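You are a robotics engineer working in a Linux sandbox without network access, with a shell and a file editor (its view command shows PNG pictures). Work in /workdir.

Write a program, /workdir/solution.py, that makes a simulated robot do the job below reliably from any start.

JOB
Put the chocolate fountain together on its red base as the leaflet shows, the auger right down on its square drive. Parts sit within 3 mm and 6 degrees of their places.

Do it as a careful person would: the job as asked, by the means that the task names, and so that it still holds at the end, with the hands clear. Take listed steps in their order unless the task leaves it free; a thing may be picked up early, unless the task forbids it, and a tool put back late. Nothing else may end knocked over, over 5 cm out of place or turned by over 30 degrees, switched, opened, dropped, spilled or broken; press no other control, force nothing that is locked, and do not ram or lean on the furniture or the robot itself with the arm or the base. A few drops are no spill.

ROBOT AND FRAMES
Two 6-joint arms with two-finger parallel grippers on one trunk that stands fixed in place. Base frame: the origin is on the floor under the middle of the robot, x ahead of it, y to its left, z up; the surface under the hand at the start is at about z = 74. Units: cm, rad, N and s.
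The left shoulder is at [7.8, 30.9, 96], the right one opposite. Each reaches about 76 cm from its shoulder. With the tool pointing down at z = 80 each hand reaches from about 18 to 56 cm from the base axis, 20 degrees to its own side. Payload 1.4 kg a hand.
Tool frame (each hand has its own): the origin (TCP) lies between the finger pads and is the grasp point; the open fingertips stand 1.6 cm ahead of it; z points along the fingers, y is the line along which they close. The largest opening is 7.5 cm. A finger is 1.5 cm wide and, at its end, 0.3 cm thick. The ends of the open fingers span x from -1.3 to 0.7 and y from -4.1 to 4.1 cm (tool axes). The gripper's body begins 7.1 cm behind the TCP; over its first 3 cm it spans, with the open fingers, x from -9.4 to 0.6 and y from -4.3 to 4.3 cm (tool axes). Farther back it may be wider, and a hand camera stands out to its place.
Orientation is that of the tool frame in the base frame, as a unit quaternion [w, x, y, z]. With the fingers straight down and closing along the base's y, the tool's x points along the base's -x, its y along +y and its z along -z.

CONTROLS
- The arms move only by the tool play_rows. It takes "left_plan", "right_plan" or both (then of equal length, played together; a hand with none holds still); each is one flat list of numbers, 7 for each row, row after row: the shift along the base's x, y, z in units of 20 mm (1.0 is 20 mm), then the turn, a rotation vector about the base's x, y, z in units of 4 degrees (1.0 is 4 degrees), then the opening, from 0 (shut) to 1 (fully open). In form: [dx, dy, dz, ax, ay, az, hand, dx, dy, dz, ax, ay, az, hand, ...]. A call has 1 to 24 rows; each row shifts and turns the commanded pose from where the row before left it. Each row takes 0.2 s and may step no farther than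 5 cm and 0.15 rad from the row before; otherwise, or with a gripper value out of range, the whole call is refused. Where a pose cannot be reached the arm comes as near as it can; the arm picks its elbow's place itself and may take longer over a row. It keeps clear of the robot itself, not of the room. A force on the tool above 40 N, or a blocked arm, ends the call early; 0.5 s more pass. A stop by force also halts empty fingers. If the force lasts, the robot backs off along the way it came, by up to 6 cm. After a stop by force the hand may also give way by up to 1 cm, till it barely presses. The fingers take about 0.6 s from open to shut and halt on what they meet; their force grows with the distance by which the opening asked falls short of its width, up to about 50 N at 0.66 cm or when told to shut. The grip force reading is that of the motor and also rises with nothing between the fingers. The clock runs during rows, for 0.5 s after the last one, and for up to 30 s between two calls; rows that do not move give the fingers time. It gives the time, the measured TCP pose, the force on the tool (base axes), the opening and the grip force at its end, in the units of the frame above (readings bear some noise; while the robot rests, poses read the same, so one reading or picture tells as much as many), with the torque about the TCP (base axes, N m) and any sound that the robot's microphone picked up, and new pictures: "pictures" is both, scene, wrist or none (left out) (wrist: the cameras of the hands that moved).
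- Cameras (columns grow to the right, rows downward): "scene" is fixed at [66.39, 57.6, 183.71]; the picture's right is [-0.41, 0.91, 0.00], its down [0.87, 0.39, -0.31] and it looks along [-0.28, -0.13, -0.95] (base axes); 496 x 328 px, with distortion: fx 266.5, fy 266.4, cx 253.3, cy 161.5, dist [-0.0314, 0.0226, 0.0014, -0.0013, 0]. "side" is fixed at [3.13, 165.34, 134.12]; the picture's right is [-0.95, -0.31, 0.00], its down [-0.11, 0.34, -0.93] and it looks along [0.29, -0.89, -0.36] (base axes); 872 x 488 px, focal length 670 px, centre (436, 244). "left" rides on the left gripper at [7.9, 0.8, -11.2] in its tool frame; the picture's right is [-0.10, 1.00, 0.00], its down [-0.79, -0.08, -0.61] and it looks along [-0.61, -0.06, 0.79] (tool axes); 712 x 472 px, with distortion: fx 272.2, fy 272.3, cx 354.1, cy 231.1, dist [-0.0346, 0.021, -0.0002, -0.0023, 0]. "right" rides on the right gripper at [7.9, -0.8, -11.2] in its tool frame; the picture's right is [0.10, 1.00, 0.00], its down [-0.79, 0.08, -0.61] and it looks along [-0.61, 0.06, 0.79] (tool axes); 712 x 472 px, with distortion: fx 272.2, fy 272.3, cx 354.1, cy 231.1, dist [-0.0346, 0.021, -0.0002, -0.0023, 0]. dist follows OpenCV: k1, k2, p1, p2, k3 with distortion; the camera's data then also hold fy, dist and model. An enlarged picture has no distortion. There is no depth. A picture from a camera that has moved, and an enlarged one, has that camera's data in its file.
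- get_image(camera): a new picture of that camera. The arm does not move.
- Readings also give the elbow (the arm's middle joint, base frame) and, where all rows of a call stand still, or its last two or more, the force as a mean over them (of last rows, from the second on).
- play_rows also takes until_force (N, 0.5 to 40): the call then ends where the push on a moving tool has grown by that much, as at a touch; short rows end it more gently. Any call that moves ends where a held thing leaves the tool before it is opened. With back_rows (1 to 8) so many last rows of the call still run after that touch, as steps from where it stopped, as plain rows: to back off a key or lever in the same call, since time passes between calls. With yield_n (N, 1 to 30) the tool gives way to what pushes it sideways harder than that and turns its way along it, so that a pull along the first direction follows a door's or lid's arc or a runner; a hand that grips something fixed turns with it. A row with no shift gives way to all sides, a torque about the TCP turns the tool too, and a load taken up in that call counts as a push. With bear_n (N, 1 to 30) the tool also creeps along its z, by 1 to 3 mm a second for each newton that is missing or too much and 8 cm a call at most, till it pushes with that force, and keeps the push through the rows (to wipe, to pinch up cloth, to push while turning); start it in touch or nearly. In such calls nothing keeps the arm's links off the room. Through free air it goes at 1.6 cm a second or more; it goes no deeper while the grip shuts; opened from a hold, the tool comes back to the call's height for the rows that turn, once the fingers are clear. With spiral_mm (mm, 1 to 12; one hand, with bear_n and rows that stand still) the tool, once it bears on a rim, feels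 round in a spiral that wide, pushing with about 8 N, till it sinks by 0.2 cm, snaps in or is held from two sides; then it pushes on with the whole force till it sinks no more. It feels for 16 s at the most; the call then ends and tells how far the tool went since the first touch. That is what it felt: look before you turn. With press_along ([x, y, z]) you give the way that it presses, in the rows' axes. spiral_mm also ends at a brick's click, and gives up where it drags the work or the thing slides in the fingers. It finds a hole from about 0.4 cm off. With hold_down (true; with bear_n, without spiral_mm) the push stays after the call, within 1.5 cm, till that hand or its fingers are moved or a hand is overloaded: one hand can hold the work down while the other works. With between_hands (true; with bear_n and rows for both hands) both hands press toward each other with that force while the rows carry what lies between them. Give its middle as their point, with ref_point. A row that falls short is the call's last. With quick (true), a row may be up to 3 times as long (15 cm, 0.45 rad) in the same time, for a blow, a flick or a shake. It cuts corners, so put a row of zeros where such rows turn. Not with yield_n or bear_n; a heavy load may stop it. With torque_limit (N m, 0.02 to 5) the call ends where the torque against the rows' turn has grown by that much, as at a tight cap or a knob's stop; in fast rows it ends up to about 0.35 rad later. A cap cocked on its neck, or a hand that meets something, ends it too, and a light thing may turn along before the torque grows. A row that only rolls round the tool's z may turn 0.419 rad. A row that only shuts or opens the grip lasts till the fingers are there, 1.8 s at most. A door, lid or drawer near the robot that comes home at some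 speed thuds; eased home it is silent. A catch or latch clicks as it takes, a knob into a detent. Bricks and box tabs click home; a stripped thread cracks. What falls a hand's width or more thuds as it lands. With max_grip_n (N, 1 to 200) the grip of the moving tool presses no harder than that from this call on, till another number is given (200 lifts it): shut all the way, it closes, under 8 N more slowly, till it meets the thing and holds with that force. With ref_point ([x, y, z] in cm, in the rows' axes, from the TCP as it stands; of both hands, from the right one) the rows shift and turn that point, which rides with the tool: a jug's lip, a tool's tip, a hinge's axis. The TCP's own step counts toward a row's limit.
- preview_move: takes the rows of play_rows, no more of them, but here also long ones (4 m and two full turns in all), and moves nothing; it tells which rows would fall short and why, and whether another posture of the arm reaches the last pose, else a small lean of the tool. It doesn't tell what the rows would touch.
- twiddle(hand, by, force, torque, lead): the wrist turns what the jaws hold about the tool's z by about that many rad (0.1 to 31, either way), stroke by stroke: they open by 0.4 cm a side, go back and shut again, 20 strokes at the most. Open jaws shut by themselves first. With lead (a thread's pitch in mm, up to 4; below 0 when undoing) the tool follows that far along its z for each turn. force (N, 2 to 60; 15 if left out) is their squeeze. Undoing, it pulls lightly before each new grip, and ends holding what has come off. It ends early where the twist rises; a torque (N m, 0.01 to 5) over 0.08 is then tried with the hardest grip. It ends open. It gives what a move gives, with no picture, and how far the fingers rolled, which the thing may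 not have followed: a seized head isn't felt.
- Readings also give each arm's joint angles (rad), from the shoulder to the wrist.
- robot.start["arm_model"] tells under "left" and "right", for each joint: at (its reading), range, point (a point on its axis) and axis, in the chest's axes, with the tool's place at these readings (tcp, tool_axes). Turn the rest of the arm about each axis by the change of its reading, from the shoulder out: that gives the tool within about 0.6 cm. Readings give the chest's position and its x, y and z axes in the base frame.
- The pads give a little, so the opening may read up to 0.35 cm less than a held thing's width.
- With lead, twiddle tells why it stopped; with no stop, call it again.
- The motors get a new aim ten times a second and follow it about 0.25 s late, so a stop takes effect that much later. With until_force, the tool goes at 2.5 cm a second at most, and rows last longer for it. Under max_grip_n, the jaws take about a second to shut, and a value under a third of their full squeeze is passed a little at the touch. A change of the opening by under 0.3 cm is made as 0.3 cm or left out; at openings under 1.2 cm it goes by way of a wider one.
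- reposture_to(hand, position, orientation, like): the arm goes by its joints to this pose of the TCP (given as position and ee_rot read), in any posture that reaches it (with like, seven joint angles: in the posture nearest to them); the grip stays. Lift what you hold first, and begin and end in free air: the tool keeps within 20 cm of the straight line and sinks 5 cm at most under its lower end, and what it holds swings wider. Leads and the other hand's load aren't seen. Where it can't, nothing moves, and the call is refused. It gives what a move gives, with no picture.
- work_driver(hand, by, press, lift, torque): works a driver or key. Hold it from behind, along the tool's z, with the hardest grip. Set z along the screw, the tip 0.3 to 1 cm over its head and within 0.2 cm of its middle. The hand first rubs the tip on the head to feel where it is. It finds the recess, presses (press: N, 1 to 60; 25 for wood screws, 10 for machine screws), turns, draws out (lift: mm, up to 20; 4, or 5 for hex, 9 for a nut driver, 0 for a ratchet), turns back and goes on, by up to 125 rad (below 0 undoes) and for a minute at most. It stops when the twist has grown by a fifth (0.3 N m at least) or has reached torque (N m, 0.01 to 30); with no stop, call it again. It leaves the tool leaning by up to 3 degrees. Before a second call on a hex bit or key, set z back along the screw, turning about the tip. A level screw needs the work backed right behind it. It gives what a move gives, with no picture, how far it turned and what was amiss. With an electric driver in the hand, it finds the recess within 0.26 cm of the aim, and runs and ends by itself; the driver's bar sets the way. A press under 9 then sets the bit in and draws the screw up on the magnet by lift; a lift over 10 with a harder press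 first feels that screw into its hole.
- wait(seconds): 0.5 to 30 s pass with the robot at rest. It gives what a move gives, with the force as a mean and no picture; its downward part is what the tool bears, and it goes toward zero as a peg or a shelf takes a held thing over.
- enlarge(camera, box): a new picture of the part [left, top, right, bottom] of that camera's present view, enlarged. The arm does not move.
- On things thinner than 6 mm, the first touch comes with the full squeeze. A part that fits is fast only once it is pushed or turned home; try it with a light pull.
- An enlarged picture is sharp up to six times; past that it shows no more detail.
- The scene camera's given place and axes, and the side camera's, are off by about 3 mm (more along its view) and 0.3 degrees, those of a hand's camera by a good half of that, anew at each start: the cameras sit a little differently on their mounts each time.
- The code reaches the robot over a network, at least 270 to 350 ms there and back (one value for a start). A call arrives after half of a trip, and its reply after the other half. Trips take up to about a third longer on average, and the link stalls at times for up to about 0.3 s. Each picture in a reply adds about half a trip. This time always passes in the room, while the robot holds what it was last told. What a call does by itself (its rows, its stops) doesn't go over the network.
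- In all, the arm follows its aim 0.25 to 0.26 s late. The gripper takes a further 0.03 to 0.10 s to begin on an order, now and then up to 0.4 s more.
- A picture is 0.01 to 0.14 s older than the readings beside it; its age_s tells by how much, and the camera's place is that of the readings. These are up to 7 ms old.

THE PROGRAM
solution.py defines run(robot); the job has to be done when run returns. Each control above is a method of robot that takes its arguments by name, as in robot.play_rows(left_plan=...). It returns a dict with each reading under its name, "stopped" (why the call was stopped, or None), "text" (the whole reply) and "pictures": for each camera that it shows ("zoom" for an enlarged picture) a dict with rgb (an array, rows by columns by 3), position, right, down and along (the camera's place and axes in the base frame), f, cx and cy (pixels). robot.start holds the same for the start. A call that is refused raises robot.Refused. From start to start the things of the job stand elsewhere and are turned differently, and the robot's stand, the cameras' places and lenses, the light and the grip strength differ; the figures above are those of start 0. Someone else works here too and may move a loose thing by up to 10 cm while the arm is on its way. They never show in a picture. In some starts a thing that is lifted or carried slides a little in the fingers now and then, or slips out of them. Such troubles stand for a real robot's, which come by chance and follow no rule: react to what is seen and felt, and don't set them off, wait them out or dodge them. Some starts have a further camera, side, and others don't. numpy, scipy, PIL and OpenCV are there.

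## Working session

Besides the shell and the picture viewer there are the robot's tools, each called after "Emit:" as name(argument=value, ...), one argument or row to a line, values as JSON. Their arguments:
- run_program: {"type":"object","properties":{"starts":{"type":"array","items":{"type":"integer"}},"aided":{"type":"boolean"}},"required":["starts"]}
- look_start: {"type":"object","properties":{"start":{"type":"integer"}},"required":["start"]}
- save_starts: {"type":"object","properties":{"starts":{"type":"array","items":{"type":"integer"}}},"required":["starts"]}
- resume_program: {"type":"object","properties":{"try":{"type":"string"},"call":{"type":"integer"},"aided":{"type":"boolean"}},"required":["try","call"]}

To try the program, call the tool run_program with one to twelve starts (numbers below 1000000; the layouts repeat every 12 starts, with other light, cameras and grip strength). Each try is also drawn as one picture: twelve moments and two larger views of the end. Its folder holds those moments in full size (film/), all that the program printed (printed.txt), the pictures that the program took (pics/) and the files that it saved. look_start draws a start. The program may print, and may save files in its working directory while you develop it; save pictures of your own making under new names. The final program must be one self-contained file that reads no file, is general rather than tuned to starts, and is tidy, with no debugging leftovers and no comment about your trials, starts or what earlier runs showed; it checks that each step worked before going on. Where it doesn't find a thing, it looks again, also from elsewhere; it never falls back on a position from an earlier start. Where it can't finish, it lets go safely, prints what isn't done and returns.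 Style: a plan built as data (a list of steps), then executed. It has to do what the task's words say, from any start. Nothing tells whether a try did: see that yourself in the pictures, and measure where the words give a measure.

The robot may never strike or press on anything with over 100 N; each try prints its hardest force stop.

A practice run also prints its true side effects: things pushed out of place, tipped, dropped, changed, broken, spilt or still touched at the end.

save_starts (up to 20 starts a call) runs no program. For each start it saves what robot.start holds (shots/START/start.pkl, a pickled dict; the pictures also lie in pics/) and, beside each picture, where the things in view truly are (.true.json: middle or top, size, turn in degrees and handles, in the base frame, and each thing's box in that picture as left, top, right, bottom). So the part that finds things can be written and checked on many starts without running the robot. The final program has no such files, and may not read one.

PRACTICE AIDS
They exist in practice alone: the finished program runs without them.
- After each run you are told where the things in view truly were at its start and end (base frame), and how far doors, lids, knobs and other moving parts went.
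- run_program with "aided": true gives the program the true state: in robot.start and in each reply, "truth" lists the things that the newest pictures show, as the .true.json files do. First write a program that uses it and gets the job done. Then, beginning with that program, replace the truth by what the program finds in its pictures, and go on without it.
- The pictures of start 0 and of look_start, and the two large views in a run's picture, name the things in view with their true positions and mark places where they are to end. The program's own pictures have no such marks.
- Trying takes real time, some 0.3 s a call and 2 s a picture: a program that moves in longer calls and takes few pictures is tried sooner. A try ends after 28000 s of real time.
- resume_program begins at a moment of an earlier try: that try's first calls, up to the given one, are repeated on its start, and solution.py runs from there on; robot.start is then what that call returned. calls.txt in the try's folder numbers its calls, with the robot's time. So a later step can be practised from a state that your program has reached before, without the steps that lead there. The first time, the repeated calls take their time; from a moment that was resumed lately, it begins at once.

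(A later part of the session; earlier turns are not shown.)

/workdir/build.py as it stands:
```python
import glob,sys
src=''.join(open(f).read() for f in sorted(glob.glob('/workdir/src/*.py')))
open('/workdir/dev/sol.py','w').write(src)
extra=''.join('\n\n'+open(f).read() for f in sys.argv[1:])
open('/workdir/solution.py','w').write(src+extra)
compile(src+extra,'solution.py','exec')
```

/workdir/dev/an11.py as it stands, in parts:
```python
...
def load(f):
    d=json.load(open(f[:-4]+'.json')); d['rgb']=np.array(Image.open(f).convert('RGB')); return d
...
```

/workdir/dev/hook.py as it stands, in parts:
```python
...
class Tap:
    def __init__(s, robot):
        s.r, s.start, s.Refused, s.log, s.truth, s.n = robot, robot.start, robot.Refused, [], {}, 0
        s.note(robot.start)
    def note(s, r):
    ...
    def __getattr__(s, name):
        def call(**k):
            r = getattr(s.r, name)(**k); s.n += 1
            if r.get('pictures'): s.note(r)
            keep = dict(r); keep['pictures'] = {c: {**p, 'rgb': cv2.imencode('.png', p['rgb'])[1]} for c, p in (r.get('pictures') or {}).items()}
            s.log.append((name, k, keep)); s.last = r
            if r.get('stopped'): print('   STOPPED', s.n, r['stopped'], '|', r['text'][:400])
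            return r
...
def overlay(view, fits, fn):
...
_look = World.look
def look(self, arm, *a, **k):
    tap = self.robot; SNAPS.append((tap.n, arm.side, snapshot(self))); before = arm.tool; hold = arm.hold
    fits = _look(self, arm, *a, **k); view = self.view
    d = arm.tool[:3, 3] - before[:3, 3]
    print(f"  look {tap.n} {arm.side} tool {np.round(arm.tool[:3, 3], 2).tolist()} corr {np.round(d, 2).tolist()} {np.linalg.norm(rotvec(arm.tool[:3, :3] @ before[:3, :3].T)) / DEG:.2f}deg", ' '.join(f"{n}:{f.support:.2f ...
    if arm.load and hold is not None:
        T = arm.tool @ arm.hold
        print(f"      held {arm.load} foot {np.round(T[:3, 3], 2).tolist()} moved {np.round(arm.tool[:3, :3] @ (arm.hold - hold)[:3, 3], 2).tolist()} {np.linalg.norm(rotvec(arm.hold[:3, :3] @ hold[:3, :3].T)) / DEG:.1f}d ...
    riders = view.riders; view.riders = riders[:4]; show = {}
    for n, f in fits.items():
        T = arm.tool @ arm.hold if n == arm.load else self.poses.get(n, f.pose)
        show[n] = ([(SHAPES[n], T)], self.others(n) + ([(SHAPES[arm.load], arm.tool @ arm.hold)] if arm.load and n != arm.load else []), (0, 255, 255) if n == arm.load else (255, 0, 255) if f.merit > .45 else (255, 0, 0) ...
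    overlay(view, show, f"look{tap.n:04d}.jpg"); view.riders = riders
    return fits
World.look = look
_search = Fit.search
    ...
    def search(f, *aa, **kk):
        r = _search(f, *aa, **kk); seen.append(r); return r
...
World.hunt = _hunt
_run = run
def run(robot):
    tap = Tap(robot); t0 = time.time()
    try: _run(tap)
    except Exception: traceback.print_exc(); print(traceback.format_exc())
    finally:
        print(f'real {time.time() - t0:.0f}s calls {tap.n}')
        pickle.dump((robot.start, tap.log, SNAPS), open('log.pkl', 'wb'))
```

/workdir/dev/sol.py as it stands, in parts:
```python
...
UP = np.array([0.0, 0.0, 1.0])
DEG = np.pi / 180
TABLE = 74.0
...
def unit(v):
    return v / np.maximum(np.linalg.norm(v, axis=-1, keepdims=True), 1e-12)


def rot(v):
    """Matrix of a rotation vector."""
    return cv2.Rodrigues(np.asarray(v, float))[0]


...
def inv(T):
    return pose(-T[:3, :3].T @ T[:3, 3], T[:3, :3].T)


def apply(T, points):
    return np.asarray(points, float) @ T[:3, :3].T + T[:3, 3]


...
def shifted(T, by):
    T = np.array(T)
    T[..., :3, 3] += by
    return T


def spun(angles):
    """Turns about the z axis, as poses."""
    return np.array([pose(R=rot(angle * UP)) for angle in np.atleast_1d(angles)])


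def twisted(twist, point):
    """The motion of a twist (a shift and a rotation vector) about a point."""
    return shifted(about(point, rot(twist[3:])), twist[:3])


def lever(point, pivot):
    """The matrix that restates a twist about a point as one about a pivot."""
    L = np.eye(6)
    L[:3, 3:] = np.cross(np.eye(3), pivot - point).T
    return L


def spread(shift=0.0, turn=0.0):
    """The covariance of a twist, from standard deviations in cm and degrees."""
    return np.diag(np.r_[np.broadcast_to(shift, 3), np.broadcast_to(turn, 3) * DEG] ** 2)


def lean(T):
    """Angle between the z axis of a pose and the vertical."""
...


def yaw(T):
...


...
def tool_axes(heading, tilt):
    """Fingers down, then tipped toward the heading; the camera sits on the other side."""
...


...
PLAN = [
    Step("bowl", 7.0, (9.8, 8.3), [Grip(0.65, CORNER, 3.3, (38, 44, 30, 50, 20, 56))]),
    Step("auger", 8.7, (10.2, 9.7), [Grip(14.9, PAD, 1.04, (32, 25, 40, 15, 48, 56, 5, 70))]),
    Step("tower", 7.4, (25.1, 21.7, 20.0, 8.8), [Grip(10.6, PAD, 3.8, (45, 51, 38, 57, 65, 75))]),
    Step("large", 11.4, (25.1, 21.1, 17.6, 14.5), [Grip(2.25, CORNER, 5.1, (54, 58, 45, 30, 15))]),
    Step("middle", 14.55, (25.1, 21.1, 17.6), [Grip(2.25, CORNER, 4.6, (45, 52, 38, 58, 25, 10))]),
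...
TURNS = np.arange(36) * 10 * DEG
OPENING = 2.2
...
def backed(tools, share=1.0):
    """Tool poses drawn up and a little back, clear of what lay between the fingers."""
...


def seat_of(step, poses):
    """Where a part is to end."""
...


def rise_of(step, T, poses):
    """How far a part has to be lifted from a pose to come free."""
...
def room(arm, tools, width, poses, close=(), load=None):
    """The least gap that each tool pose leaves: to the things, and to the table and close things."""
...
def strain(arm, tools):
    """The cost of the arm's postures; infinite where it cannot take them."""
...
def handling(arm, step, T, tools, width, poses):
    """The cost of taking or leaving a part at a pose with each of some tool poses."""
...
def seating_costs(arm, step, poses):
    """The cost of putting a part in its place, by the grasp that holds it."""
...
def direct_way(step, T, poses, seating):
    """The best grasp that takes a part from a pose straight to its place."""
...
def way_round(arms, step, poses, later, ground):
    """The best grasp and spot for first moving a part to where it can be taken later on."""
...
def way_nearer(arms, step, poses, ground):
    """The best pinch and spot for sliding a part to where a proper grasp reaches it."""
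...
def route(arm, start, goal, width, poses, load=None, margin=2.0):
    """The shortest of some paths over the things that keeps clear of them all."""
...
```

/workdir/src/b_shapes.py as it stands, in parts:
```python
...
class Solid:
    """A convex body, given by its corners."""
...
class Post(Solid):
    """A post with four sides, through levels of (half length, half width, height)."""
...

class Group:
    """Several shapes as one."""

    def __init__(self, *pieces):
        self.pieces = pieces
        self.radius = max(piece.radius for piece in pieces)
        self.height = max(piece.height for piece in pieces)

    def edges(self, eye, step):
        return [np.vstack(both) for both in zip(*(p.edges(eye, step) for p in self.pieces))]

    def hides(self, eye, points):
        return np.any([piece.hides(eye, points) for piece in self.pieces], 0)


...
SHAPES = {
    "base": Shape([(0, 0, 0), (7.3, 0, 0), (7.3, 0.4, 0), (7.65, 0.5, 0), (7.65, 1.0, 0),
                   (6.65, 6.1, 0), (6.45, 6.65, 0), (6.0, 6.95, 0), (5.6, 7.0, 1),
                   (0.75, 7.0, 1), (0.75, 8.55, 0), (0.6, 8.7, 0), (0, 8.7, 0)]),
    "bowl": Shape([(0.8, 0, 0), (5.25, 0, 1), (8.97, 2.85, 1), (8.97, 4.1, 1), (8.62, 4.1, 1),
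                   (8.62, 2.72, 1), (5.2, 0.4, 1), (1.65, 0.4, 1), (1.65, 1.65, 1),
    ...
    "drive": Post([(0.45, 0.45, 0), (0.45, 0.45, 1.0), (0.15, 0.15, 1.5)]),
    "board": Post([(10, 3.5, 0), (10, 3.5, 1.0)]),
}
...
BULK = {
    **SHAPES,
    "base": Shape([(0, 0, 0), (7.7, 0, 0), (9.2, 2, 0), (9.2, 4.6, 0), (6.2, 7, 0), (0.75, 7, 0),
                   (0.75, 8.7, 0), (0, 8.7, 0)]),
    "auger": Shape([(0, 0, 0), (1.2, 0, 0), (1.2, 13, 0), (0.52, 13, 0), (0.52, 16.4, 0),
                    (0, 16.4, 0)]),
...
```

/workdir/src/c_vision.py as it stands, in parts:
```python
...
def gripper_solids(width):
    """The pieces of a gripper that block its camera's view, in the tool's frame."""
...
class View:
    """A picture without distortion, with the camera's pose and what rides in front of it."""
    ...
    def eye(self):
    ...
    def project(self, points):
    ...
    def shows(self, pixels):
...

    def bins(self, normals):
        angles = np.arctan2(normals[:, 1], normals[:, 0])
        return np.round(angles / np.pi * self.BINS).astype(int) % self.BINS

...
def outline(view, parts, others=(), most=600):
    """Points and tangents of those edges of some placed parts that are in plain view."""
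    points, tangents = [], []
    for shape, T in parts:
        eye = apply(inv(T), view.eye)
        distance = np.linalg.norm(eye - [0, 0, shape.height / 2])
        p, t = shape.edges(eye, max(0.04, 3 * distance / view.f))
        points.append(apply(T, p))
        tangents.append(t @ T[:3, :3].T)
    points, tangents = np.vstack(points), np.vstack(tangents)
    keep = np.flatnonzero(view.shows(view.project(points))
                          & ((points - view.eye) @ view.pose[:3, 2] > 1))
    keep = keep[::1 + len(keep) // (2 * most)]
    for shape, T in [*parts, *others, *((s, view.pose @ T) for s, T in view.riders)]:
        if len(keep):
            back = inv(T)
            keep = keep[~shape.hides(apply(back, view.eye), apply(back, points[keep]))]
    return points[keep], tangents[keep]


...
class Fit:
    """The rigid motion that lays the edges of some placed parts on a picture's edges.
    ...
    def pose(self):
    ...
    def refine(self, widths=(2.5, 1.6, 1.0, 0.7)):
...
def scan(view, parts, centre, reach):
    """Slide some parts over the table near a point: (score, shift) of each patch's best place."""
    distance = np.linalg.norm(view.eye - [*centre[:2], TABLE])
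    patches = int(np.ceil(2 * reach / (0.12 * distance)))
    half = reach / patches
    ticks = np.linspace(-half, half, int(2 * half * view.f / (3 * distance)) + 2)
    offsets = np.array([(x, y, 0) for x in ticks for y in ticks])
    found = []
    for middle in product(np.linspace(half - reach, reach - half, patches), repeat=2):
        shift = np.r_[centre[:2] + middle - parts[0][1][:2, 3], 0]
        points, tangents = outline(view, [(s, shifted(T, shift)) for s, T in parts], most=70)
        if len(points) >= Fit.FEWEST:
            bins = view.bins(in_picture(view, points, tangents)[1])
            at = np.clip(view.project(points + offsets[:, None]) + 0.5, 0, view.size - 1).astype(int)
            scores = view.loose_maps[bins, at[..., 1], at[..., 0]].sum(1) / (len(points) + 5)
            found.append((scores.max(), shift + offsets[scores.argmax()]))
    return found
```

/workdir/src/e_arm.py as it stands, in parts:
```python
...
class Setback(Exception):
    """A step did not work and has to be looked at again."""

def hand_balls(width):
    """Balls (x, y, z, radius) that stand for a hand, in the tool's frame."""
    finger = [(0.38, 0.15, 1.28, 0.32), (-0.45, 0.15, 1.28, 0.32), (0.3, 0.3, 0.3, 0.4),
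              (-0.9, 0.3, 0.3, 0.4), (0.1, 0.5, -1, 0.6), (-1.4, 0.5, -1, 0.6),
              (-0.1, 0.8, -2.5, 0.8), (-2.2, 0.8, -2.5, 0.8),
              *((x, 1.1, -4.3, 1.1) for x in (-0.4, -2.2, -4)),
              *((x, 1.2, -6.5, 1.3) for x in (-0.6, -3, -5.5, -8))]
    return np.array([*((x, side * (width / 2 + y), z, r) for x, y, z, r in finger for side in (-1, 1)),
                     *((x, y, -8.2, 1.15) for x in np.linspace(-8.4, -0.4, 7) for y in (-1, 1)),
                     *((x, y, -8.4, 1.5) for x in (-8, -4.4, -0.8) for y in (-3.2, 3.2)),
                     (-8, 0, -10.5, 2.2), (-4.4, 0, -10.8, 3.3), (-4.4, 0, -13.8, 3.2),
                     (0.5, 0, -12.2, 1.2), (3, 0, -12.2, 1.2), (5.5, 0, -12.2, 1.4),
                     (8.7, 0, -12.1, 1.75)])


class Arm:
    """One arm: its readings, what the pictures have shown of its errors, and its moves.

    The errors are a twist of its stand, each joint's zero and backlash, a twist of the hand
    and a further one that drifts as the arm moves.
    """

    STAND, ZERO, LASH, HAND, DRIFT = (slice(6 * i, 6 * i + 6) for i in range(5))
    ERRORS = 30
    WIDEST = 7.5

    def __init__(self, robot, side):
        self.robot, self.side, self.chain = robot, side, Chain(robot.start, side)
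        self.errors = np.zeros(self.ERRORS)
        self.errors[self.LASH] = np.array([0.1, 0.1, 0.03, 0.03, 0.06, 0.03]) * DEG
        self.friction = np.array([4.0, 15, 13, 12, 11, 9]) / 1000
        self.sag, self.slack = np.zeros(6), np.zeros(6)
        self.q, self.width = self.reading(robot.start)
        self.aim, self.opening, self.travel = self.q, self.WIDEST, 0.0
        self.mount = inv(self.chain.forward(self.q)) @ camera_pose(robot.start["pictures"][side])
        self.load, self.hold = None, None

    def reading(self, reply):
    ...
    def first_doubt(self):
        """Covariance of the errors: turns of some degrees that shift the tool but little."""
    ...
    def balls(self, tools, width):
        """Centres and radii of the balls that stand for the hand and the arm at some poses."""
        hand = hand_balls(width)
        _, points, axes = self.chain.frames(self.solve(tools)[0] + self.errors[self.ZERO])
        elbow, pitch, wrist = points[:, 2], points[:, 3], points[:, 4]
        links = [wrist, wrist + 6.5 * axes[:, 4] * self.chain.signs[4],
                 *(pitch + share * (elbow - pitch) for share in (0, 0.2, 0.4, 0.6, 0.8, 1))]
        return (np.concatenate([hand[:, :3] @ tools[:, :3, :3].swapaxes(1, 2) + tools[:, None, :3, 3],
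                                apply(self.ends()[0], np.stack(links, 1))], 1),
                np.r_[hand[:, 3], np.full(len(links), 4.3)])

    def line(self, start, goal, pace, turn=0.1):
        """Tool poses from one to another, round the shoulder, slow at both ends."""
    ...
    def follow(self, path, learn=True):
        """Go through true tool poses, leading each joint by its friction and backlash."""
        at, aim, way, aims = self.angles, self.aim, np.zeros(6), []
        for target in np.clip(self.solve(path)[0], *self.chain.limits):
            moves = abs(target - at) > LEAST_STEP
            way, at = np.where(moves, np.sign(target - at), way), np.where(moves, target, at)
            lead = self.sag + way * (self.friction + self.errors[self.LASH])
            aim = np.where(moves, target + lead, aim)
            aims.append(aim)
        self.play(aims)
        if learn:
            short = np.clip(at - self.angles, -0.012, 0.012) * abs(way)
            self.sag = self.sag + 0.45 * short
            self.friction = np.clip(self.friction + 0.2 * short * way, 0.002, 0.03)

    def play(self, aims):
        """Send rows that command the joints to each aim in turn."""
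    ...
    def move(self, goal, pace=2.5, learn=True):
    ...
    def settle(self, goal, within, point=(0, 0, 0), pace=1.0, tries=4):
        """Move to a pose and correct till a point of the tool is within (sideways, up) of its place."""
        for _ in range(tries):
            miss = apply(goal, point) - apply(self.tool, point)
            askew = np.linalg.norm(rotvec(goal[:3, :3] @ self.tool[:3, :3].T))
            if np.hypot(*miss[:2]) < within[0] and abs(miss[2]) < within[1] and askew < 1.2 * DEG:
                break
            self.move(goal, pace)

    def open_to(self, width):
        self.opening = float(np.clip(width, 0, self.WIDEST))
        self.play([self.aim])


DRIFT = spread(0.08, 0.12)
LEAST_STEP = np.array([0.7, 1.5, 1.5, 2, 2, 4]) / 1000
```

```bash
cd /workdir && python3 - <<'EOF'
import re
def sub(path, old, new, count=1):
    s=open(path).read(); assert old in s, (path, old); open(path,'w').write(s.replace(old,new,count))
sub('src/b_shapes.py','"board": Post([(10, 3.5, 0), (10, 3.5, 1.0)]),','"board": Post([(10, 3.5, 0.95), (10, 3.5, 1.0)]),')
sub('src/b_shapes.py','''class Group:''','''class Balls:
    """Some balls that stand for an arm."""

    def __init__(self, centres, radii):
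        self.centres, self.radii = centres, radii

    def hides(self, eye, points):
        way, out = unit(points - eye), self.centres - eye
        along = way @ out.T
        return (((out ** 2).sum(1) - along ** 2 < self.radii ** 2) & (along > 0)
                & (along < np.linalg.norm(points - eye, axis=1)[:, None])).any(1)


class Group:''')
sub('src/c_vision.py','''    def bins(self, normals):''','''    def plain(self, points, others):
        """Which points are in the picture and covered by none of some placed parts."""
        keep = self.shows(self.project(points)) & ((points - self.eye) @ self.pose[:3, 2] > 1)
        for shape, T in [*others, *((s, self.pose @ T) for s, T in self.riders)]:
            if keep.any():
                back = inv(T)
                keep[keep] = ~shape.hides(apply(back, self.eye), apply(back, points[keep]))
        return keep

    def greenness(self, points):
        """The share of some points that show the table's green."""
        x, y = np.round(self.project(points)).astype(int).T
        red, green, blue = self.image[y, x].T
        return np.sum((green > red + 1) & (green > blue + 1)) / max(len(points), 1)

    def bins(self, normals):''')
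sub('src/c_vision.py','''    keep = np.flatnonzero(view.shows(view.project(points))
                          & ((points - view.eye) @ view.pose[:3, 2] > 1))
    keep = keep[::1 + len(keep) // (2 * most)]
    for shape, T in [*parts, *others, *((s, view.pose @ T) for s, T in view.riders)]:
        if len(keep):
            back = inv(T)
            keep = keep[~shape.hides(apply(back, view.eye), apply(back, points[keep]))]
    return''','''    keep = np.flatnonzero(view.shows(view.project(points)))
    keep = keep[::1 + len(keep) // (2 * most)]
    keep = keep[view.plain(points[keep], [*parts, *others])]
    return''')
sub('src/c_vision.py','''        points, tangents = outline(view, [(s, shifted(T, shift)) for s, T in parts], most=70)''','''        points, tangents = outline(view, [(s, shifted(T, shift)) for s, T in parts], most=70)''')
sub('src/e_arm.py','''                 *(pitch + share * (elbow - pitch) for share in (0, 0.2, 0.4, 0.6, 0.8, 1))]''','''                 *(pitch + share * (elbow - pitch) for share in np.linspace(0, 1, 6)),
                 *(elbow + share * (points[:, 1] - elbow) for share in (0.2, 0.4, 0.6))]''')
EOF
cat > src/g_world.py <<'EOF'


# -------------------------------------------------------- what is where

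def lying(height, tilt):
    return spun(np.arange(0, 360, 6) * DEG) @ pose([0, 0, height], rot([0, tilt * DEG, 0]))


# The ways in which each thing may rest, in groups that are tried one after the other, and by
# how much its height may differ.
UPRIGHT = spun(0)
RESTS = {
    "base": [UPRIGHT], "bowl": [UPRIGHT], "large": [UPRIGHT], "middle": [UPRIGHT],
    "small": [UPRIGHT], "board": [spun(np.arange(0, 180, 4) * DEG)],
    "auger": [shifted(spun(np.arange(0, 360, 45) * DEG), UP)],
    "tower": [shifted(UPRIGHT, 0.5 * UP), lying(2.83, 94.4)], "crown": [UPRIGHT],
}
HEIGHT_DOUBT = {"tower": 0.5, "auger": 0.2}
YAW_DOUBT = {"board": 3, "auger": 15, "drive": 5}
GOOD = 0.5
WHOLE_TABLE = np.array([52.0, 20, TABLE]), 72


class World:
    """The things' poses and the arms' errors, kept together in one Kalman filter."""

    def __init__(self, robot):
        self.robot = robot
        self.arms = [Arm(robot, side) for side in ("left", "right")]
        self.poses, self.fountain = {}, ["base"]
        self.slots, size = {}, 0
        for key in [*self.arms, *SHAPES]:
            count = Arm.ERRORS if key in self.arms else 6
            self.slots[key], size = np.arange(size, size + count), size + count
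        self.doubt = np.zeros((size, size))
        for arm in self.arms:
            self.forget(arm, arm.first_doubt())

    def forget(self, key, doubt, follows=None):
        """Give something a fresh doubt, added to that of the thing it stands on, if any."""
        slot = self.slots[key]
        source = slot if follows is None else self.slots[follows]
        carry = np.diag([1, 1, 1, 0, 0, 0]) if follows else np.zeros((len(slot), len(slot)))
        self.doubt[slot] = carry @ self.doubt[source]
        self.doubt[:, slot] = self.doubt[:, source] @ carry
        self.doubt[np.ix_(slot, slot)] += doubt

    def looseness(self, name, T, sideways):
        """The doubt of a thing that rests somewhere."""
        upright = lean(T) < 0.5
        return spread([sideways, sideways, HEIGHT_DOUBT.get(name, 0.02) if upright else 0.03],
                      [0.1, 0.1, YAW_DOUBT.get(name, 0.1) if upright else 3])

    def put(self, name, T, sideways):
        """Note that a thing rests on the table."""
        self.poses[name] = T
        self.forget(name, self.looseness(name, T, sideways))

    def fix(self, name, T):
        """Note that a part is fitted on the base."""
        self.poses[name] = T
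        self.fountain += [name] * (name not in self.fountain)
        self.forget(name, spread([0.07, 0.07, 0.05], [0.3, 0.3, YAW_DOUBT.get(name, 0.1)]), "base")

    def others(self, *names):
        return [(SHAPES[name], T) for name, T in self.poses.items() if name not in names]

    def group(self, name):
        """A thing with what is fitted on it."""
        return self.fountain if name == "base" else [name]

    # The hand cameras.

    def hand_view(self, arm):
        view = View(self.robot.get_image(camera=arm.side)["pictures"][arm.side])
        view.pose = arm.tool @ arm.mount
        view.riders = [(solid, inv(arm.mount)) for solid in gripper_solids(arm.width)]
        return view

    def drift(self, arm):
        """Let that error of the hand which changes as it moves become unknown again."""
        keep, slot = np.exp(-arm.travel / 0.5), self.slots[arm][Arm.DRIFT]
        arm.errors[Arm.DRIFT] *= keep
        arm.travel = 0.0
        self.doubt[slot] *= keep
        self.doubt[:, slot] *= keep
        self.doubt[np.ix_(slot, slot)] += (1 - keep ** 2) * DRIFT

    def predict(self, arm, view, name):
        """A fit that starts where a thing should show, and that twist's slopes by the state."""
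        T = self.poses[name]
        slopes = np.zeros((6, len(self.doubt)))
        slopes[:, self.slots[name]], slopes[:, self.slots[arm]] = np.eye(6), -arm.slopes(T[:3, 3])
        sight = T[:3, 3] + SHAPES[name].height / 2 * T[:3, 2] - view.eye
        unmodelled = spread(0.02 + 0.001 * np.linalg.norm(sight), 0.3)
        unmodelled[:3, :3] += np.outer(sight, sight) * 0.005 ** 2
        return Fit(view, [(SHAPES[name], T)], slopes @ self.doubt @ slopes.T + unmodelled,
                   self.others(name)), slopes

    def absorb(self, arm, fit, slopes):
        """Correct the whole state by one thing's fit."""
        gain = self.doubt @ slopes.T @ fit.stiffness
        change = gain @ fit.twist
        self.doubt = self.doubt - gain @ (fit.prior - fit.doubt) @ gain.T
        self.doubt = (self.doubt + self.doubt.T) / 2
        for each in self.arms:
            each.errors += change[self.slots[each]]
        for name, T in self.poses.items():
            self.poses[name] = twisted(change[self.slots[name]], T[:3, 3]) @ T
        fit.view.pose = arm.tool @ arm.mount

    def check_hold(self, arm, view):
        """Find the held part in the hand, where it may have slid."""
        tool, shape = arm.tool, SHAPES[arm.load]
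        T = tool @ arm.hold
        axes = lever(tool[:3, 3], T[:3, 3]) @ np.kron(np.eye(2), tool[:3, :3])
        twirl = np.r_[0, 0, 0, T[:3, 2]] * YAW_DOUBT.get(arm.load, 0) * DEG / 6
        fits = []
        for slide in (1, 5):
            prior = axes @ spread(np.array([0.12, 0.1, 0.12]) * slide, [1, 1.5 * slide, 1]) @ axes.T
            fits.append(Fit(view, [(shape, T)], prior + np.outer(twirl, twirl),
                            self.others()).search())
        fit = fits[1] if fits[1].support > fits[0].support + 0.08 else fits[0]
        if fit.support > 0.8 * GOOD:
            arm.hold = inv(tool) @ fit.pose
        view.riders.append((shape, inv(arm.mount) @ arm.hold))
        return fit

    def look(self, arm):
        """Take a picture with a hand's camera and learn from it; gives it and each thing's fit."""
        self.drift(arm)
        view = self.hand_view(arm)
        fits = {arm.load: self.check_hold(arm, view)} if arm.load else {}
        sizes = {name: len(outline(view, [(SHAPES[name], T)], self.others(name))[0])
                 for name, T in self.poses.items() if np.linalg.norm(T[:3, 3] - view.eye) < 55}
        for name in sorted(sizes, key=sizes.get, reverse=True):
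            if sizes[name] >= 25:
                fit, slopes = self.predict(arm, view, name)
                fits[name] = fit = fit.search()
                if fit.merit > 0.9 * GOOD:
                    self.absorb(arm, fit, slopes)
        return view, fits

    # Searching.

    def scene_view(self):
        view = View(self.robot.get_image(camera="scene")["pictures"]["scene"])
        for arm in self.arms:
            (centres,), radii = arm.balls(arm.tool[None], arm.width)
            view.riders.append((Balls(centres, radii + 0.5), inv(view.pose)))
        return view

    def enlarged(self, camera, view, parts, border):
        """A close view of some placed parts through a camera that has taken a view."""
        pixels = view.project([apply(T, z * UP) + (shape.radius + border) * np.array([x, y, 0])
                               for shape, T in parts for z in (0, shape.height)
                               for x, y in product((-1, 1), repeat=2)])
        share = np.clip((np.ptp(pixels, axis=0) / view.size).max(), 1 / 6, 1)
        corner = np.clip((pixels.min(0) + pixels.max(0) - share * view.size) / 2, 0,
                         (1 - share) * view.size)
        box = [int(v) for v in (*corner, *(corner + share * view.size))]
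        close = View(self.robot.enlarge(camera=camera, box=box)["pictures"]["zoom"])
        close.pose, close.riders = view.pose, view.riders
        return close

    def is_free(self, name, T):
        """Whether a thing could be at a pose, for all the things known."""
        middle = apply(T, BULK[name].height / 2 * UP)
        for other, P in self.poses.items():
            if other not in self.group(name) and "board" not in (name, other):
                gap = np.hypot(*(apply(P, BULK[other].height / 2 * UP) - middle)[:2])
                if gap < 0.8 * (BULK[name].radius + BULK[other].radius):
                    return False
        return min(np.linalg.norm(middle - arm.chain.hub) for arm in self.arms) < 86

    def credit(self, view, fit):
        """A fit's merit, less if it has no table round it, as a drawing on the leaflet has not."""
        shape, T = fit.parts[0]
        ring = spun(TURNS)[:, :3, 0] * (shape.radius + 1.5) + [*T[:2, 3], TABLE]
        ring = ring[view.plain(ring, fit.parts + fit.others)]
        return fit.merit - 0.5 * max(0.6 - view.greenness(ring), 0) * (len(ring) > 8)

    def hunt(self, name, camera, view, centre, reach):
        """Seek a thing on the table near a point, checking the likeliest places close up."""
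        names = self.group(name)
        own = [(SHAPES[n], inv(self.poses[name]) @ self.poses[n] if n != name else np.eye(4))
               for n in names]
        others, best = self.others(*names), (GOOD, None)
        for rests in RESTS[name]:
            seeds, fits = [], []
            for rest in shifted(rests, TABLE * UP):
                parts = [(shape, rest @ T) for shape, T in own]
                seeds += [(score, shifted(rest, shift))
                          for score, shift in scan(view, parts, centre, reach)]
            for _, T in sorted(seeds, key=lambda seed: -seed[0]):
                if self.is_free(name, T) and all(np.linalg.norm(T - fit.pose) > 2 for fit in fits):
                    fits.append(Fit(view, [(shape, T @ P) for shape, P in own],
                                    self.looseness(name, T, 0.5), others).refine())
                    if len(fits) == 10:
                        break
            for fit in sorted(fits, key=lambda fit: -self.credit(view, fit))[:3]:
                if best[0] < GOOD + 0.15:
                    close = self.enlarged(camera, view, fit.parts, 2.5) if camera else view
                    fit = Fit(close, fit.parts, self.looseness(name, fit.pose, 0.5), others).search()
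                    best = max(best, (self.credit(view, fit), fit), key=lambda found: found[0])
            if best[0] > GOOD + 0.15:
                break
        if best[1]:
            self.put(name, best[1].pose, 0.5)
            for fitted, (_, T) in list(zip(names, best[1].parts))[1:]:
                self.fix(fitted, T)
        return best[1] is not None

    def survey(self, names):
        """Seek things with the scene camera; gives those that it did not find."""
        view, missing = self.scene_view(), []
        for name in names:
            on_board = name == "auger" and "board" in self.poses
            place = (self.poses["board"][:3, 3], 7) if on_board else WHOLE_TABLE
            if not self.hunt(name, "scene", view, *place):
                missing.append(name)
        return missing

    def find_drive(self, arm, view):
        """Read how the square drive is turned, from a hand's view of the base."""
        T = shifted(pose(self.poses["base"][:3, 3]), 8.7 * UP)
        close = self.enlarged(arm.side, view, [(SHAPES["drive"], T)], 1.5)
        fit = max((Fit(close, [(SHAPES["drive"], T @ turn)], spread(0.12, [0.2, 0.2, 6])).search()
                   for turn in spun(np.arange(0, 90, 10) * DEG)), key=lambda fit: fit.merit)
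        if fit.merit > GOOD:
            self.fix("drive", pose(T[:3, 3], rot(yaw(fit.pose) * UP)))
        return fit
EOF
cat > src/h_skills.py <<'EOF'


# ------------------------------------------------------------ getting about

def perch(arm, bearing):
    """A pose high up and close to the shoulder."""
    return pose(arm.chain.hub * [1, 1, 0] + [30 * np.cos(bearing), 30 * np.sin(bearing), 111],
                tool_axes(bearing, 35 * DEG))


def bearing_of(arm, point):
    return np.arctan2(*(point[:2] - arm.chain.hub[:2])[::-1])


def vantage(arm, point, poses, distance, aside=0.0):
    """A free tool pose from which the hand's camera shows a point clear of the fingers."""
    sight, tools, costs = rot([0, -17 * DEG, 0]) @ UP, [], []
    for tilt, turn, far in product(range(0, 50, 8), range(-45, 46, 15), (1, 1.2, 1.45, 1.8)):
        R = tool_axes(bearing_of(arm, point) + turn * DEG, tilt * DEG)
        tools.append(pose(point - R @ (far * distance * sight + arm.mount[:3, 3]), R))
        costs.append(0.02 * tilt + 0.03 * abs(turn - aside) + 4 * (far - 1))
    tools = np.array(tools)
    costs = costs + strain(arm, tools)
    costs[room(arm, tools, arm.width, poses, load=arm.burden).min(0) < arm.margin + 0.5] = np.inf
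    if not np.isfinite(costs).any():
        raise Setback(f"the {arm.side} hand cannot look there")
    return tools[costs.argmin()]


class Hands:
    """The moves and looks that all the work is made of."""

    def __init__(self, robot):
        self.world = World(robot)
        self.arms, self.poses = self.world.arms, self.world.poses
        self.parked = set()

    def go(self, arm, goal):
        """Travel clear of the things, with the other arm out of the way."""
        for other in set(self.arms) - self.parked - {arm}:
            self.park(other)
        self.travel(arm, goal)

    def travel(self, arm, goal):
        self.parked.discard(arm)
        arm.follow(route(arm, arm.tool, goal, arm.width, self.poses, arm.burden, arm.margin))

    def park(self, arm, bearing=95):
        """Swing an arm out to its own side."""
        rest, start = perch(arm, np.sign(arm.chain.hub[1]) * bearing * DEG), arm.tool
        if self.poses:
            self.travel(arm, rest)
        else:
            high = perch(arm, bearing_of(arm, start[:3, 3]))
            arm.follow(np.vstack([arm.line(start, high, 3), arm.line(high, rest, 3.5)]))
        self.parked.add(arm)

    def look(self, arm, wanted=None):
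        """Look with a hand, and follow up things that are no longer where they were."""
        view, fits = self.world.look(arm)
        for name, fit in fits.items():
            fitted = name in self.world.fountain
            gone = all(f.merit < 0.7 * GOOD for n, f in fits.items()
                       if n in self.world.group("base" if fitted else name))
            if gone and name != arm.load and fit.count > (25 if name == wanted else 70):
                self.chase("base" if fitted else name, view, name == wanted)
        return view, fits

    def chase(self, name, view, needed):
        before = self.poses[name]
        if self.world.hunt(name, None, view, before[:3, 3], 11):
            if np.linalg.norm(self.poses[name] - before) > 1:
                raise Setback(f"the {name} has been moved")
        elif needed:
            raise Lost(name)

    def view_from_above(self, arm, name, distance=32, aside=0.0):
        middle = apply(self.poses[name], SHAPES[name].height / 2 * UP)
        self.go(arm, vantage(arm, middle, self.poses, distance, aside))
        return self.look(arm, name)

    def calibrate(self, arm, name):
        """Learn an arm's errors from some looks before it goes near anything."""
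        if arm.margin > Arm.CLOSE:
            for aside in (-25, 25):
                self.view_from_above(arm, name, 36, aside)
            arm.margin = Arm.CLOSE

    def find(self, names):
        """Seek things with the scene camera, moving the arms elsewhere where that fails."""
        for bearing in (95, 135, 60):
            for arm in self.arms:
                self.park(arm, bearing)
            names = self.world.survey(names)
            if not names:
                return
        raise Setback("cannot find: " + ", ".join(names))


# ------------------------------------------------------------ handling parts

class Job(Hands):

    def close_in(self, step, choice):
        """Bring the open fingers round a part, looking on the way."""
        arm, name = choice.arm, step.part
        self.calibrate(arm, name)
        arm.open_to(choice.grip.width + OPENING)
        self.go(arm, backed(self.poses[name] @ choice.grasp))
        self.look(arm, name)
        arm.move(backed(self.poses[name] @ choice.grasp, 0.35), 1.5)
        for _ in range(3):
            self.look(arm, name)
            if not arm.settle(self.poses[name] @ choice.grasp, (0.15, 0.12), choice.grip.touch):
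                break

    def take(self, step, choice, lift=True):
        """Grip a part and lift it free."""
        arm, name = choice.arm, step.part
        self.close_in(step, choice)
        rise = rise_of(step, self.poses[name], self.poses)
        hold = inv(arm.tool) @ self.poses[name]
        arm.open_to(0)
        if abs(arm.width - choice.grip.width + 0.15) > 0.45:
            raise Setback(f"the {name} is not between the fingers")
        off_middle = apply(hold, choice.grip.height * UP)[1]
        arm.load, arm.hold, arm.grip = name, shifted(hold, [0, -off_middle, 0]), choice.grip
        del self.poses[name]
        if lift:
            arm.move(shifted(arm.tool, rise * UP), 0.8)
        self.look_at_load(arm)

    def look_at_load(self, arm, wanted=None):
        name = arm.load
        if arm.width < arm.grip.width - 0.8:
            arm.load = None
            raise Lost(name)
        return self.look(arm, wanted)

    def let_go(self, arm):
        """Open the fingers and draw the hand away."""
        arm.relax()
        arm.open_to(arm.grip.width + OPENING)
        arm.load = None
        arm.move(backed(arm.tool), 1.2)

    def best_turn(self, arm, step, T, period=1):
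        """How to turn a held part about its axis so that the hand can leave it at a pose."""
        turns = spun(np.arange(0, 360, 5 * period) * DEG)
        costs = handling(arm, step, T, T @ turns @ inv(arm.hold), arm.grip.width, self.poses)
        if not np.isfinite(costs).any():
            raise Setback(f"the {step.part} cannot be put there as it is held")
        return turns[costs.argmin()]

    def set_down(self, arm, step, spot):
        """Stand the held part on the table."""
        spot = spot @ self.best_turn(arm, step, spot)
        self.go(arm, shifted(spot, 2.6 * UP) @ inv(arm.hold))
        self.look_at_load(arm)
        arm.move(shifted(spot, 0.6 * UP) @ inv(arm.hold), 0.8)
        arm.move(shifted(spot, -0.3 * UP) @ inv(arm.hold), 0.4, learn=False)
        self.leave(arm)

    def leave(self, arm):
        name, T = arm.load, arm.tool @ arm.hold
        self.let_go(arm)
        self.world.put(name, pose([*T[:2, 3], TABLE], rot(yaw(T) * UP)), 0.4)
        self.look(arm, name)

    def slide(self, step, choice, spot):
        """Pinch a part that is too far away to be lifted, and draw it over the table."""
        arm, way = choice.arm, (spot - self.poses[step.part])[:3, 3]
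        self.take(step, choice, lift=False)
        arm.move(shifted(arm.tool, way), 0.7)
        self.leave(arm)

    def seat(self, arm, step):
        """Bring the held part over the base, lower it through each narrow place and let go."""
        square = step.part == "auger"
        turn = self.best_turn(arm, step, seat_of(step, self.poses), 18 if square else 1)

        def place(height):
            return shifted(seat_of(step, self.poses), (height - step.seat) * UP) @ turn

        top = place(step.gates[0] + 1.5) @ inv(arm.hold)
        self.go(arm, self.stand_off(arm, top))
        self.look_at_load(arm, "base")
        self.go(arm, place(step.gates[0] + 1.5) @ inv(arm.hold))
        for gate, below in zip(step.gates, (*np.add(step.gates[1:], 0.45), step.seat)):
            self.align(arm, place, max(gate + 0.45, 0))
            self.lower(arm, step, place, below)
        T = arm.tool @ arm.hold
        self.let_go(arm)
        self.world.fix(step.part, pose(place(step.seat)[:3, 3], rot(yaw(T) * UP)))
        self.look(arm)

    def stand_off(self, arm, tool):
        """A pose short of another, from where the load does not hide what is under that one."""
        back = -unit(tool[:3, 2] * [1, 1, 0])
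        tools = np.array([shifted(tool, far * back + high * UP)
                          for far in (10, 7, 4, 0) for high in (3, 6, 0)])
        fine = np.isfinite(strain(arm, tools)) & (
            room(arm, tools, arm.width, self.poses, load=arm.burden).min(0) > 1.4)
        return tools[fine.argmax()] if fine.any() else tool

    def align(self, arm, place, height):
        """Bring the held part's foot over the base's axis, as the hand's camera shows them."""
        for _ in range(4):
            self.look_at_load(arm)
            foot = (arm.tool @ arm.hold)[2, 3] - place(0)[2, 3]
            goal = place(height if foot > height + 0.2 else max(foot, height - 0.1))
            if not arm.settle(goal @ inv(arm.hold), (0.07, 0.25), arm.hold[:3, 3], 0.7):
                break

    def lower(self, arm, step, place, height):
        """Lower the held part to a height, working it round where it catches."""
        home = height == step.seat
        for attempt in range(5):
            goal = place(height - 0.25 * home) @ inv(arm.hold)
            if attempt:
                arm.wiggle(goal, arm.hold, 0.08 + 0.09 * attempt, 6 * attempt * (step.part == "auger"))
            else:
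                arm.move(goal, 0.6, learn=False)
            self.look_at_load(arm)
            if (arm.tool @ arm.hold)[2, 3] < place(height)[2, 3] + (0.2 if home else 0.3):
                return
        raise Setback(f"the {step.part} does not go down")
EOF
cat > src/z_run.py <<'EOF'


# -------------------------------------------------------------- the whole job

def ground_of(poses):
    """The part of the table that the things show to be there."""
    feet = [T[:2, 3] + way * BULK[name].radius * (name != "board")
            for name, T in poses.items() for way in spun(TURNS)[:, :2, 0]]
    return Solid([(x, y, z) for x, y in feet for z in (0, 2 * TABLE)])


def arrange(job, steps, ground):
    """Move those parts that no hand could take straight to their places when their turn comes."""
    arms, poses, later = job.arms, job.poses, dict(job.poses)
    for step in steps:
        seating = {arm: seating_costs(arm, step, later) for arm in arms}
        for _ in range(3):
            later[step.part] = poses[step.part]
            cost = direct_way(step, poses[step.part], later, seating).cost
            if cost < 7:
                break
            choice, spot = way_round(arms, step, poses, later, ground)
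            if spot is not None and choice.cost < cost + 3:
                job.take(step, choice)
                job.set_down(choice.arm, step, spot)
            elif cost > 12:
                choice, spot = way_nearer(arms, step, poses, ground)
                if spot is None:
                    break
                job.slide(step, choice, spot)
        later[step.part] = seat_of(step, later)


def fit_part(job, step):
    arm = next((arm for arm in job.arms if arm.load), None)
    if arm is None:
        if step.part == "auger" and "drive" not in job.poses:
            near = min(job.arms, key=lambda a: np.linalg.norm(a.chain.hub - job.poses["base"][:3, 3]))
            job.calibrate(near, "base")
            top = shifted(job.poses["base"], 9.5 * UP)[:3, 3]
            job.go(near, vantage(near, top, job.poses, 20))
            job.world.find_drive(near, job.look(near, "base")[0])
        seating = {arm: seating_costs(arm, step, job.poses) for arm in job.arms}
        choice = direct_way(step, job.poses[step.part], job.poses, seating)
        if choice.cost == np.inf:
            raise Setback(f"no hand can take the {step.part} to its place")
        arm = choice.arm
        job.calibrate(arm, "base")
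        job.take(step, choice)
    job.seat(arm, step)


def run(robot):
    job = Job(robot)
    job.find(list(RESTS))
    ground = ground_of(job.poses)
    for k, step in enumerate(PLAN):
        for attempt in range(3):
            try:
                if not any(arm.load for arm in job.arms):
                    arrange(job, PLAN[k:], ground)
                fit_part(job, step)
                break
            except Lost as lost:
                print("LOST", lost)
                for arm in job.arms:
                    if not arm.load and arm not in job.parked:
                        arm.open_to(7.5)
                job.find([lost.args[0]])
            except Setback as setback:
                print("SETBACK", setback)
        else:
            break
    for arm in job.arms:
        if not arm.load:
            job.park(arm)
    job.world.scene_view()
EOF
python3 - <<'EOF'
def sub(path, old, new, count=1):
    s=open(path).read(); assert old in s, (path, old); open(path,'w').write(s.replace(old,new,count))
p='/workdir/src/e_arm.py'
sub(p,'''def hand_balls(width):''','''class Lost(Setback):
    """The thing that it names is not where it was."""


def hand_balls(width):''')
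sub(p,'''    WIDEST = 7.5
''','''    WIDEST, CLOSE = 7.5, 2.0
''')
sub(p,'''        self.load, self.hold = None, None
''','''        self.load, self.hold, self.grip, self.margin = None, None, None, 2 * self.CLOSE

    @property
    def burden(self):
        return (BULK[self.load], self.hold) if self.load else None
''')
sub(p,'''        """Move to a pose and correct till a point of the tool is within (sideways, up) of its place."""
        for _ in range(tries):''','''        """Move till a point of the tool is within (sideways, up) of its goal; tells if it moved."""
        for count in range(tries):''')
sub(p,'''askew < 1.2 * DEG:
                break
            self.move(goal, pace)
''','''askew < 1.2 * DEG:
                return count > 0
            self.move(goal, pace)
        return True

    def wiggle(self, goal, hold, radius, twist):
        """Press a held part lightly toward a goal while it circles and turns to and fro."""
        above = max((self.tool @ hold - goal @ hold)[2, 3], 0)
        part = shifted(goal @ hold, max(above - 0.6, 0) * UP)
        phases = np.linspace(0, 4 * np.pi, 21)[1:]
        swell = np.minimum(1, np.minimum(phases, 4 * np.pi - phases) / 1.5)
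        circling = [shifted(part @ spun(twist * DEG * np.sin(a / 2))[0],
                            radius * k * np.array([np.cos(a), np.sin(a), 0])) @ inv(hold)
                    for a, k in zip(phases, swell)]
        self.follow(np.array(circling), learn=False)
        if (self.tool @ hold - part)[2, 3] < 0.3 < above - 0.6:
            self.move(goal, 0.6, learn=False)

    def relax(self):
        """Stop pushing on whatever the hand touches."""
        self.play([self.q + self.sag + np.clip(self.aim - self.q - self.sag, -0.5 * self.friction,
                                               0.5 * self.friction)])
''')
sub(p,'''        self.opening = float(np.clip(width, 0, self.WIDEST))
        self.play([self.aim])''','''        self.opening = float(np.clip(width, 0, self.WIDEST))
        self.play([self.aim] * 2)''')
sub(p,'''self.sag = self.sag + 0.45 * short
            self.friction = np.clip(self.friction + 0.2 * short * way, 0.002, 0.03)''','''self.sag = self.sag + 0.35 * short
            self.friction = np.clip(self.friction + 0.15 * short * way, 0.002, 0.03)''')
h='/workdir/dev/hook.py'
sub(h,"fits = _look(self, arm, *a, **k); view = self.view","view, fits = _look(self, arm, *a, **k)")
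sub(h,"    return fits\n","    return view, fits\n")
sub(h,"_run = run\n",'''def _trace(cls, name):
    f = getattr(cls, name)
    def g(self, *a, **k):
        tap = getattr(self, 'world', self).robot
        def s(x):
            if isinstance(x, Choice): return f"{x.arm.side} t{np.arccos(-x.grasp[2, 2]) / DEG:.0f} c{x.cost:.1f} touch{x.grip.touch}"
            if isinstance(x, Step): return x.part
            if isinstance(x, Arm): return x.side
            if isinstance(x, np.ndarray): return np.round(x[:3, 3], 2).tolist() if x.shape == (4, 4) else ''
            return '' if callable(x) or isinstance(x, View) else round(x, 2) if isinstance(x, float) else x
        print(f"{name} {tap.n} t={getattr(tap, 'time', 0):.0f}", *[s(x) for x in a]); r = f(self, *a, **k)
        if name == 'find_drive': print('   drive', round(r.merit, 2), round(yaw(r.pose) / DEG % 90, 1), np.round(r.twist, 2)); overlay(r.view, {'d': (r.parts, [], (255, 0, 255), '')}, f'look{tap.n:04d}_drive.jpg')
        if name == 'open_to': print('   width', self.width, 'force', tap.last[self.side + '_gripper_force'])
        return r
    setattr(cls, name, g)
for _n in 'take set_down slide seat align lower let_go park calibrate find chase'.split(): _trace(Job, _n)
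_trace(World, 'find_drive'); _trace(Arm, 'wiggle'); _trace(Arm, 'open_to')
_run = run
''')
sub(h,"s.last = r\n","s.last = r; s.time = r.get('time_s', getattr(s, 'time', 0))\n")
sub(h,"        print(f\"      held {arm.load} foot {np.round(T[:3, 3], 2).tolist()} moved","        print(f\"      held {arm.load} foot-base {np.round((T - self.poses['base'])[:3, 3], 2).tolist()} F{tap.last.get(arm.side + '_wrist_force')} moved")
EOF
python3 build.py dev/hook.py && python3 -c "import solution"
```

```text
(no output)
```

Emit:
run_program(
  starts=[1],
  aided=true,
)

```text
start 1: the program ran to its end; ended at 0 s after 0 calls; force stops 0; side effects: none; picture: runs/012_start1/film.png
truly, at the start (base frame, cm): fountain base middle [39.4, 45.4, 79.1], turned -92.0 degrees; fountain bowl middle [30.4, 72.4, 76.1], turned -60.0 degrees; fountain auger middle [29.4, 15.2, 83.2], turned -85.0 degrees; fountain tower middle [26.4, 44.2, 81.7], turned -3.0 degrees; large fountain tier middle [47.8, 27.0, 75.6], turned -76.0 degrees; middle fountain tier middle [43.0, 4.1, 75.6], turned 27.0 degrees; small fountain tier middle [52.1, 60.4, 75.6], turned -82.0 degrees; fountain crown middle [54.1, 41.2, 75.3], turned 168.0 degrees; peg board middle [28.9, 20.1, 75.1], turned -85.0 degrees
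truly, at the end (base frame, cm): fountain base middle [39.4, 45.4, 79.1], turned -92.0 degrees; fountain bowl middle [30.4, 72.4, 76.1], turned -60.0 degrees; fountain auger middle [29.4, 15.2, 83.2], turned -85.0 degrees; fountain tower middle [26.4, 44.2, 81.7], turned -3.0 degrees; large fountain tier middle [47.8, 27.0, 75.6], turned -76.0 degrees; middle fountain tier middle [43.0, 4.1, 75.6], turned 27.0 degrees; small fountain tier middle [52.1, 60.4, 75.6], turned -82.0 degrees; fountain crown middle [54.1, 41.2, 75.3], turned 168.0 degrees; peg board middle [28.9, 20.1, 75.1], turned -85.0 degrees
Traceback (most recent call last):
  File "solution.py", line 1710, in run
    try: _run(tap)
         ~~~~^^^^^
  File "solution.py", line 1599, in run
    job.find(list(RESTS))
    ~~~~~~~~^^^^^^^^^^^^^
  File "solution.py", line 1700, in g
    print(f"{name} {tap.n} t={getattr(tap, 'time', 0):.0f}", *[s(x) for x in a]); r = f(self, *a, **k)
                             ^^^^^^^^^^^^^^^^^^^^^^^^^^^^^
TypeError: unsupported format string passed to function.__format__
Traceback (most recent call last):
  File "solution.py", line 1710, in run
    try: _run(tap)
         ~~~~^^^^^
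  File "solution.py", line 1599, in run
    job.find(list(RESTS))
    ~~~~~~~~^^^^^^^^^^^^^
  File "solution.py", line 1700, in g
    print(f"{name} {tap.n} t={getattr(tap, 'time', 0):.0f}", *[s(x) for x in a]); r = f(self, *a, **k)
                             ^^^^^^^^^^^^^^^^^^^^^^^^^^^^^
TypeError: unsupported format string passed to function.__format__

real 0s calls 0
```

```bash
cd /workdir && sed -i "s/        s.note(robot.start)/        s.note(robot.start); s.time = 0; s.last = robot.start/; s/    except Exception: traceback.print_exc(); print(traceback.format_exc())/    except Exception: print(traceback.format_exc())/" dev/hook.py && cat > dev/replay.py <<'EOF'
"""replay.py RUNDIR [upto]: run solution.py against the logged replies (in /tmp/replay)."""
import sys,pickle,os,cv2,numpy as np
sys.path.insert(0,'/workdir')
import solution
class End(BaseException): pass
class Fake:
    class Refused(Exception): pass
    def __init__(s,d,upto=10**9): s.start,s.log,s.snaps=pickle.load(open(d+'/log.pkl','rb')); s.i=0; s.upto=upto
    def __getattr__(s,name):
        def call(**k):
            if s.i>=min(len(s.log),s.upto) or s.log[s.i][0]!=name: print('END of replay at',s.i,name); raise End()
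            r=dict(s.log[s.i][2]); s.i+=1
            r['pictures']={c:{**p,'rgb':cv2.imdecode(p['rgb'],1)} for c,p in r['pictures'].items()}
            return r
        return call
if __name__=='__main__':
    f=Fake(os.path.abspath(sys.argv[1]),*map(int,sys.argv[2:])); os.makedirs('/tmp/replay',exist_ok=True); os.chdir('/tmp/replay')
    try: solution.run(f)
    except End: pass
EOF
python3 build.py dev/hook.py && python3 dev/replay.py runs/011_start1
```

```text
find 0 t=0 ['base', 'bowl', 'large', 'middle', 'small', 'board', 'auger', 'tower', 'crown']
park 0 t=0 left 95
park 2 t=10 right 95
END of replay at 3 play_rows
real 0s calls 3
```

Emit:
run_program(
  starts=[1],
  aided=true,
)

```text
start 1: the program ran to its end; ended at 36 s after 20 calls; force stops 0; side effects: none; picture: runs/013_start1/film.png
truly, at the start (base frame, cm): fountain base middle [39.4, 45.4, 79.1], turned -92.0 degrees; fountain bowl middle [30.4, 72.4, 76.1], turned -60.0 degrees; fountain auger middle [29.4, 15.2, 83.2], turned -85.0 degrees; fountain tower middle [26.4, 44.2, 81.7], turned -3.0 degrees; large fountain tier middle [47.8, 27.0, 75.6], turned -76.0 degrees; middle fountain tier middle [43.0, 4.1, 75.6], turned 27.0 degrees; small fountain tier middle [52.1, 60.4, 75.6], turned -82.0 degrees; fountain crown middle [54.1, 41.2, 75.3], turned 168.0 degrees; peg board middle [28.9, 20.1, 75.1], turned -85.0 degrees
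truly, at the end (base frame, cm): fountain base middle [39.4, 45.4, 79.1], turned -92.0 degrees; fountain bowl middle [30.4, 72.4, 76.1], turned -60.0 degrees; fountain auger middle [29.4, 15.2, 83.2], turned -85.0 degrees; fountain tower middle [26.4, 44.2, 81.7], turned -3.0 degrees; large fountain tier middle [47.8, 27.0, 75.6], turned -76.0 degrees; middle fountain tier middle [43.0, 4.1, 75.6], turned 27.0 degrees; small fountain tier middle [52.1, 60.4, 75.6], turned -82.0 degrees; fountain crown middle [54.1, 41.2, 75.3], turned 168.0 degrees; press barrel middle [28.5, -71.0, 79.0], turned -90.0 degrees; press piston middle [28.5, -60.0, 75.5], turned -90.0 degrees
find 0 t=0 ['base', 'bowl', 'large', 'middle', 'small', 'board', 'auger', 'tower', 'crown']
park 0 t=0 left 95
park 2 t=7 right 95
  hunt 6 base True 1.2s [([39.0, 46.0], np.float64(0.91))] err[-0.77, 0.27, -0.01] tilt 0.1/0
  hunt 7 bowl True 1.6s [([30.0, 73.0], np.float64(0.68))] err[-0.71, 0.27, -0.06] tilt 0.1/0
  hunt 8 large True 1.5s [([47.0, 27.0], np.float64(0.81))] err[-0.92, 0.35, -0.02] tilt 0.2/0
  hunt 9 middle True 1.5s [([42.0, 5.0], np.float64(0.81))] err[-0.98, 0.44, -0.02] tilt 0.2/0
  hunt 10 small True 1.6s [([51.0, 61.0], np.float64(0.87))] err[-0.86, 0.3, -0.01] tilt 0.1/0
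  hunt 13 board True 11.3s [([28.0, 21.0], np.float64(0.62)), ([68.0, 57.0], np.float64(0.55)), ([50.0, -26.0], np.float64(0.51))] err[-0.87, 0.42, 0.04] tilt 0.1/0 yaw -179
  hunt 15 auger True 2.3s [([28.0, 16.0], np.float64(0.54)), ([29.0, 16.0], np.float64(0.67))] err[-0.83, 0.32, -0.04] tilt 0.0/0 yaw 1
  hunt 16 tower True 1.7s [([26.0, 45.0], np.float64(0.76))] err[-0.71, 0.28, -0.17] tilt 0.3/0
  hunt 17 crown True 1.5s [([53.0, 42.0], np.float64(0.84))] err[-0.89, 0.3, 0.04] tilt 0.1/0
SETBACK no hand can take the bowl to its place
SETBACK no hand can take the bowl to its place
SETBACK no hand can take the bowl to its place
park 17 t=18 left
park 18 t=34 right
real 42s calls 20
```

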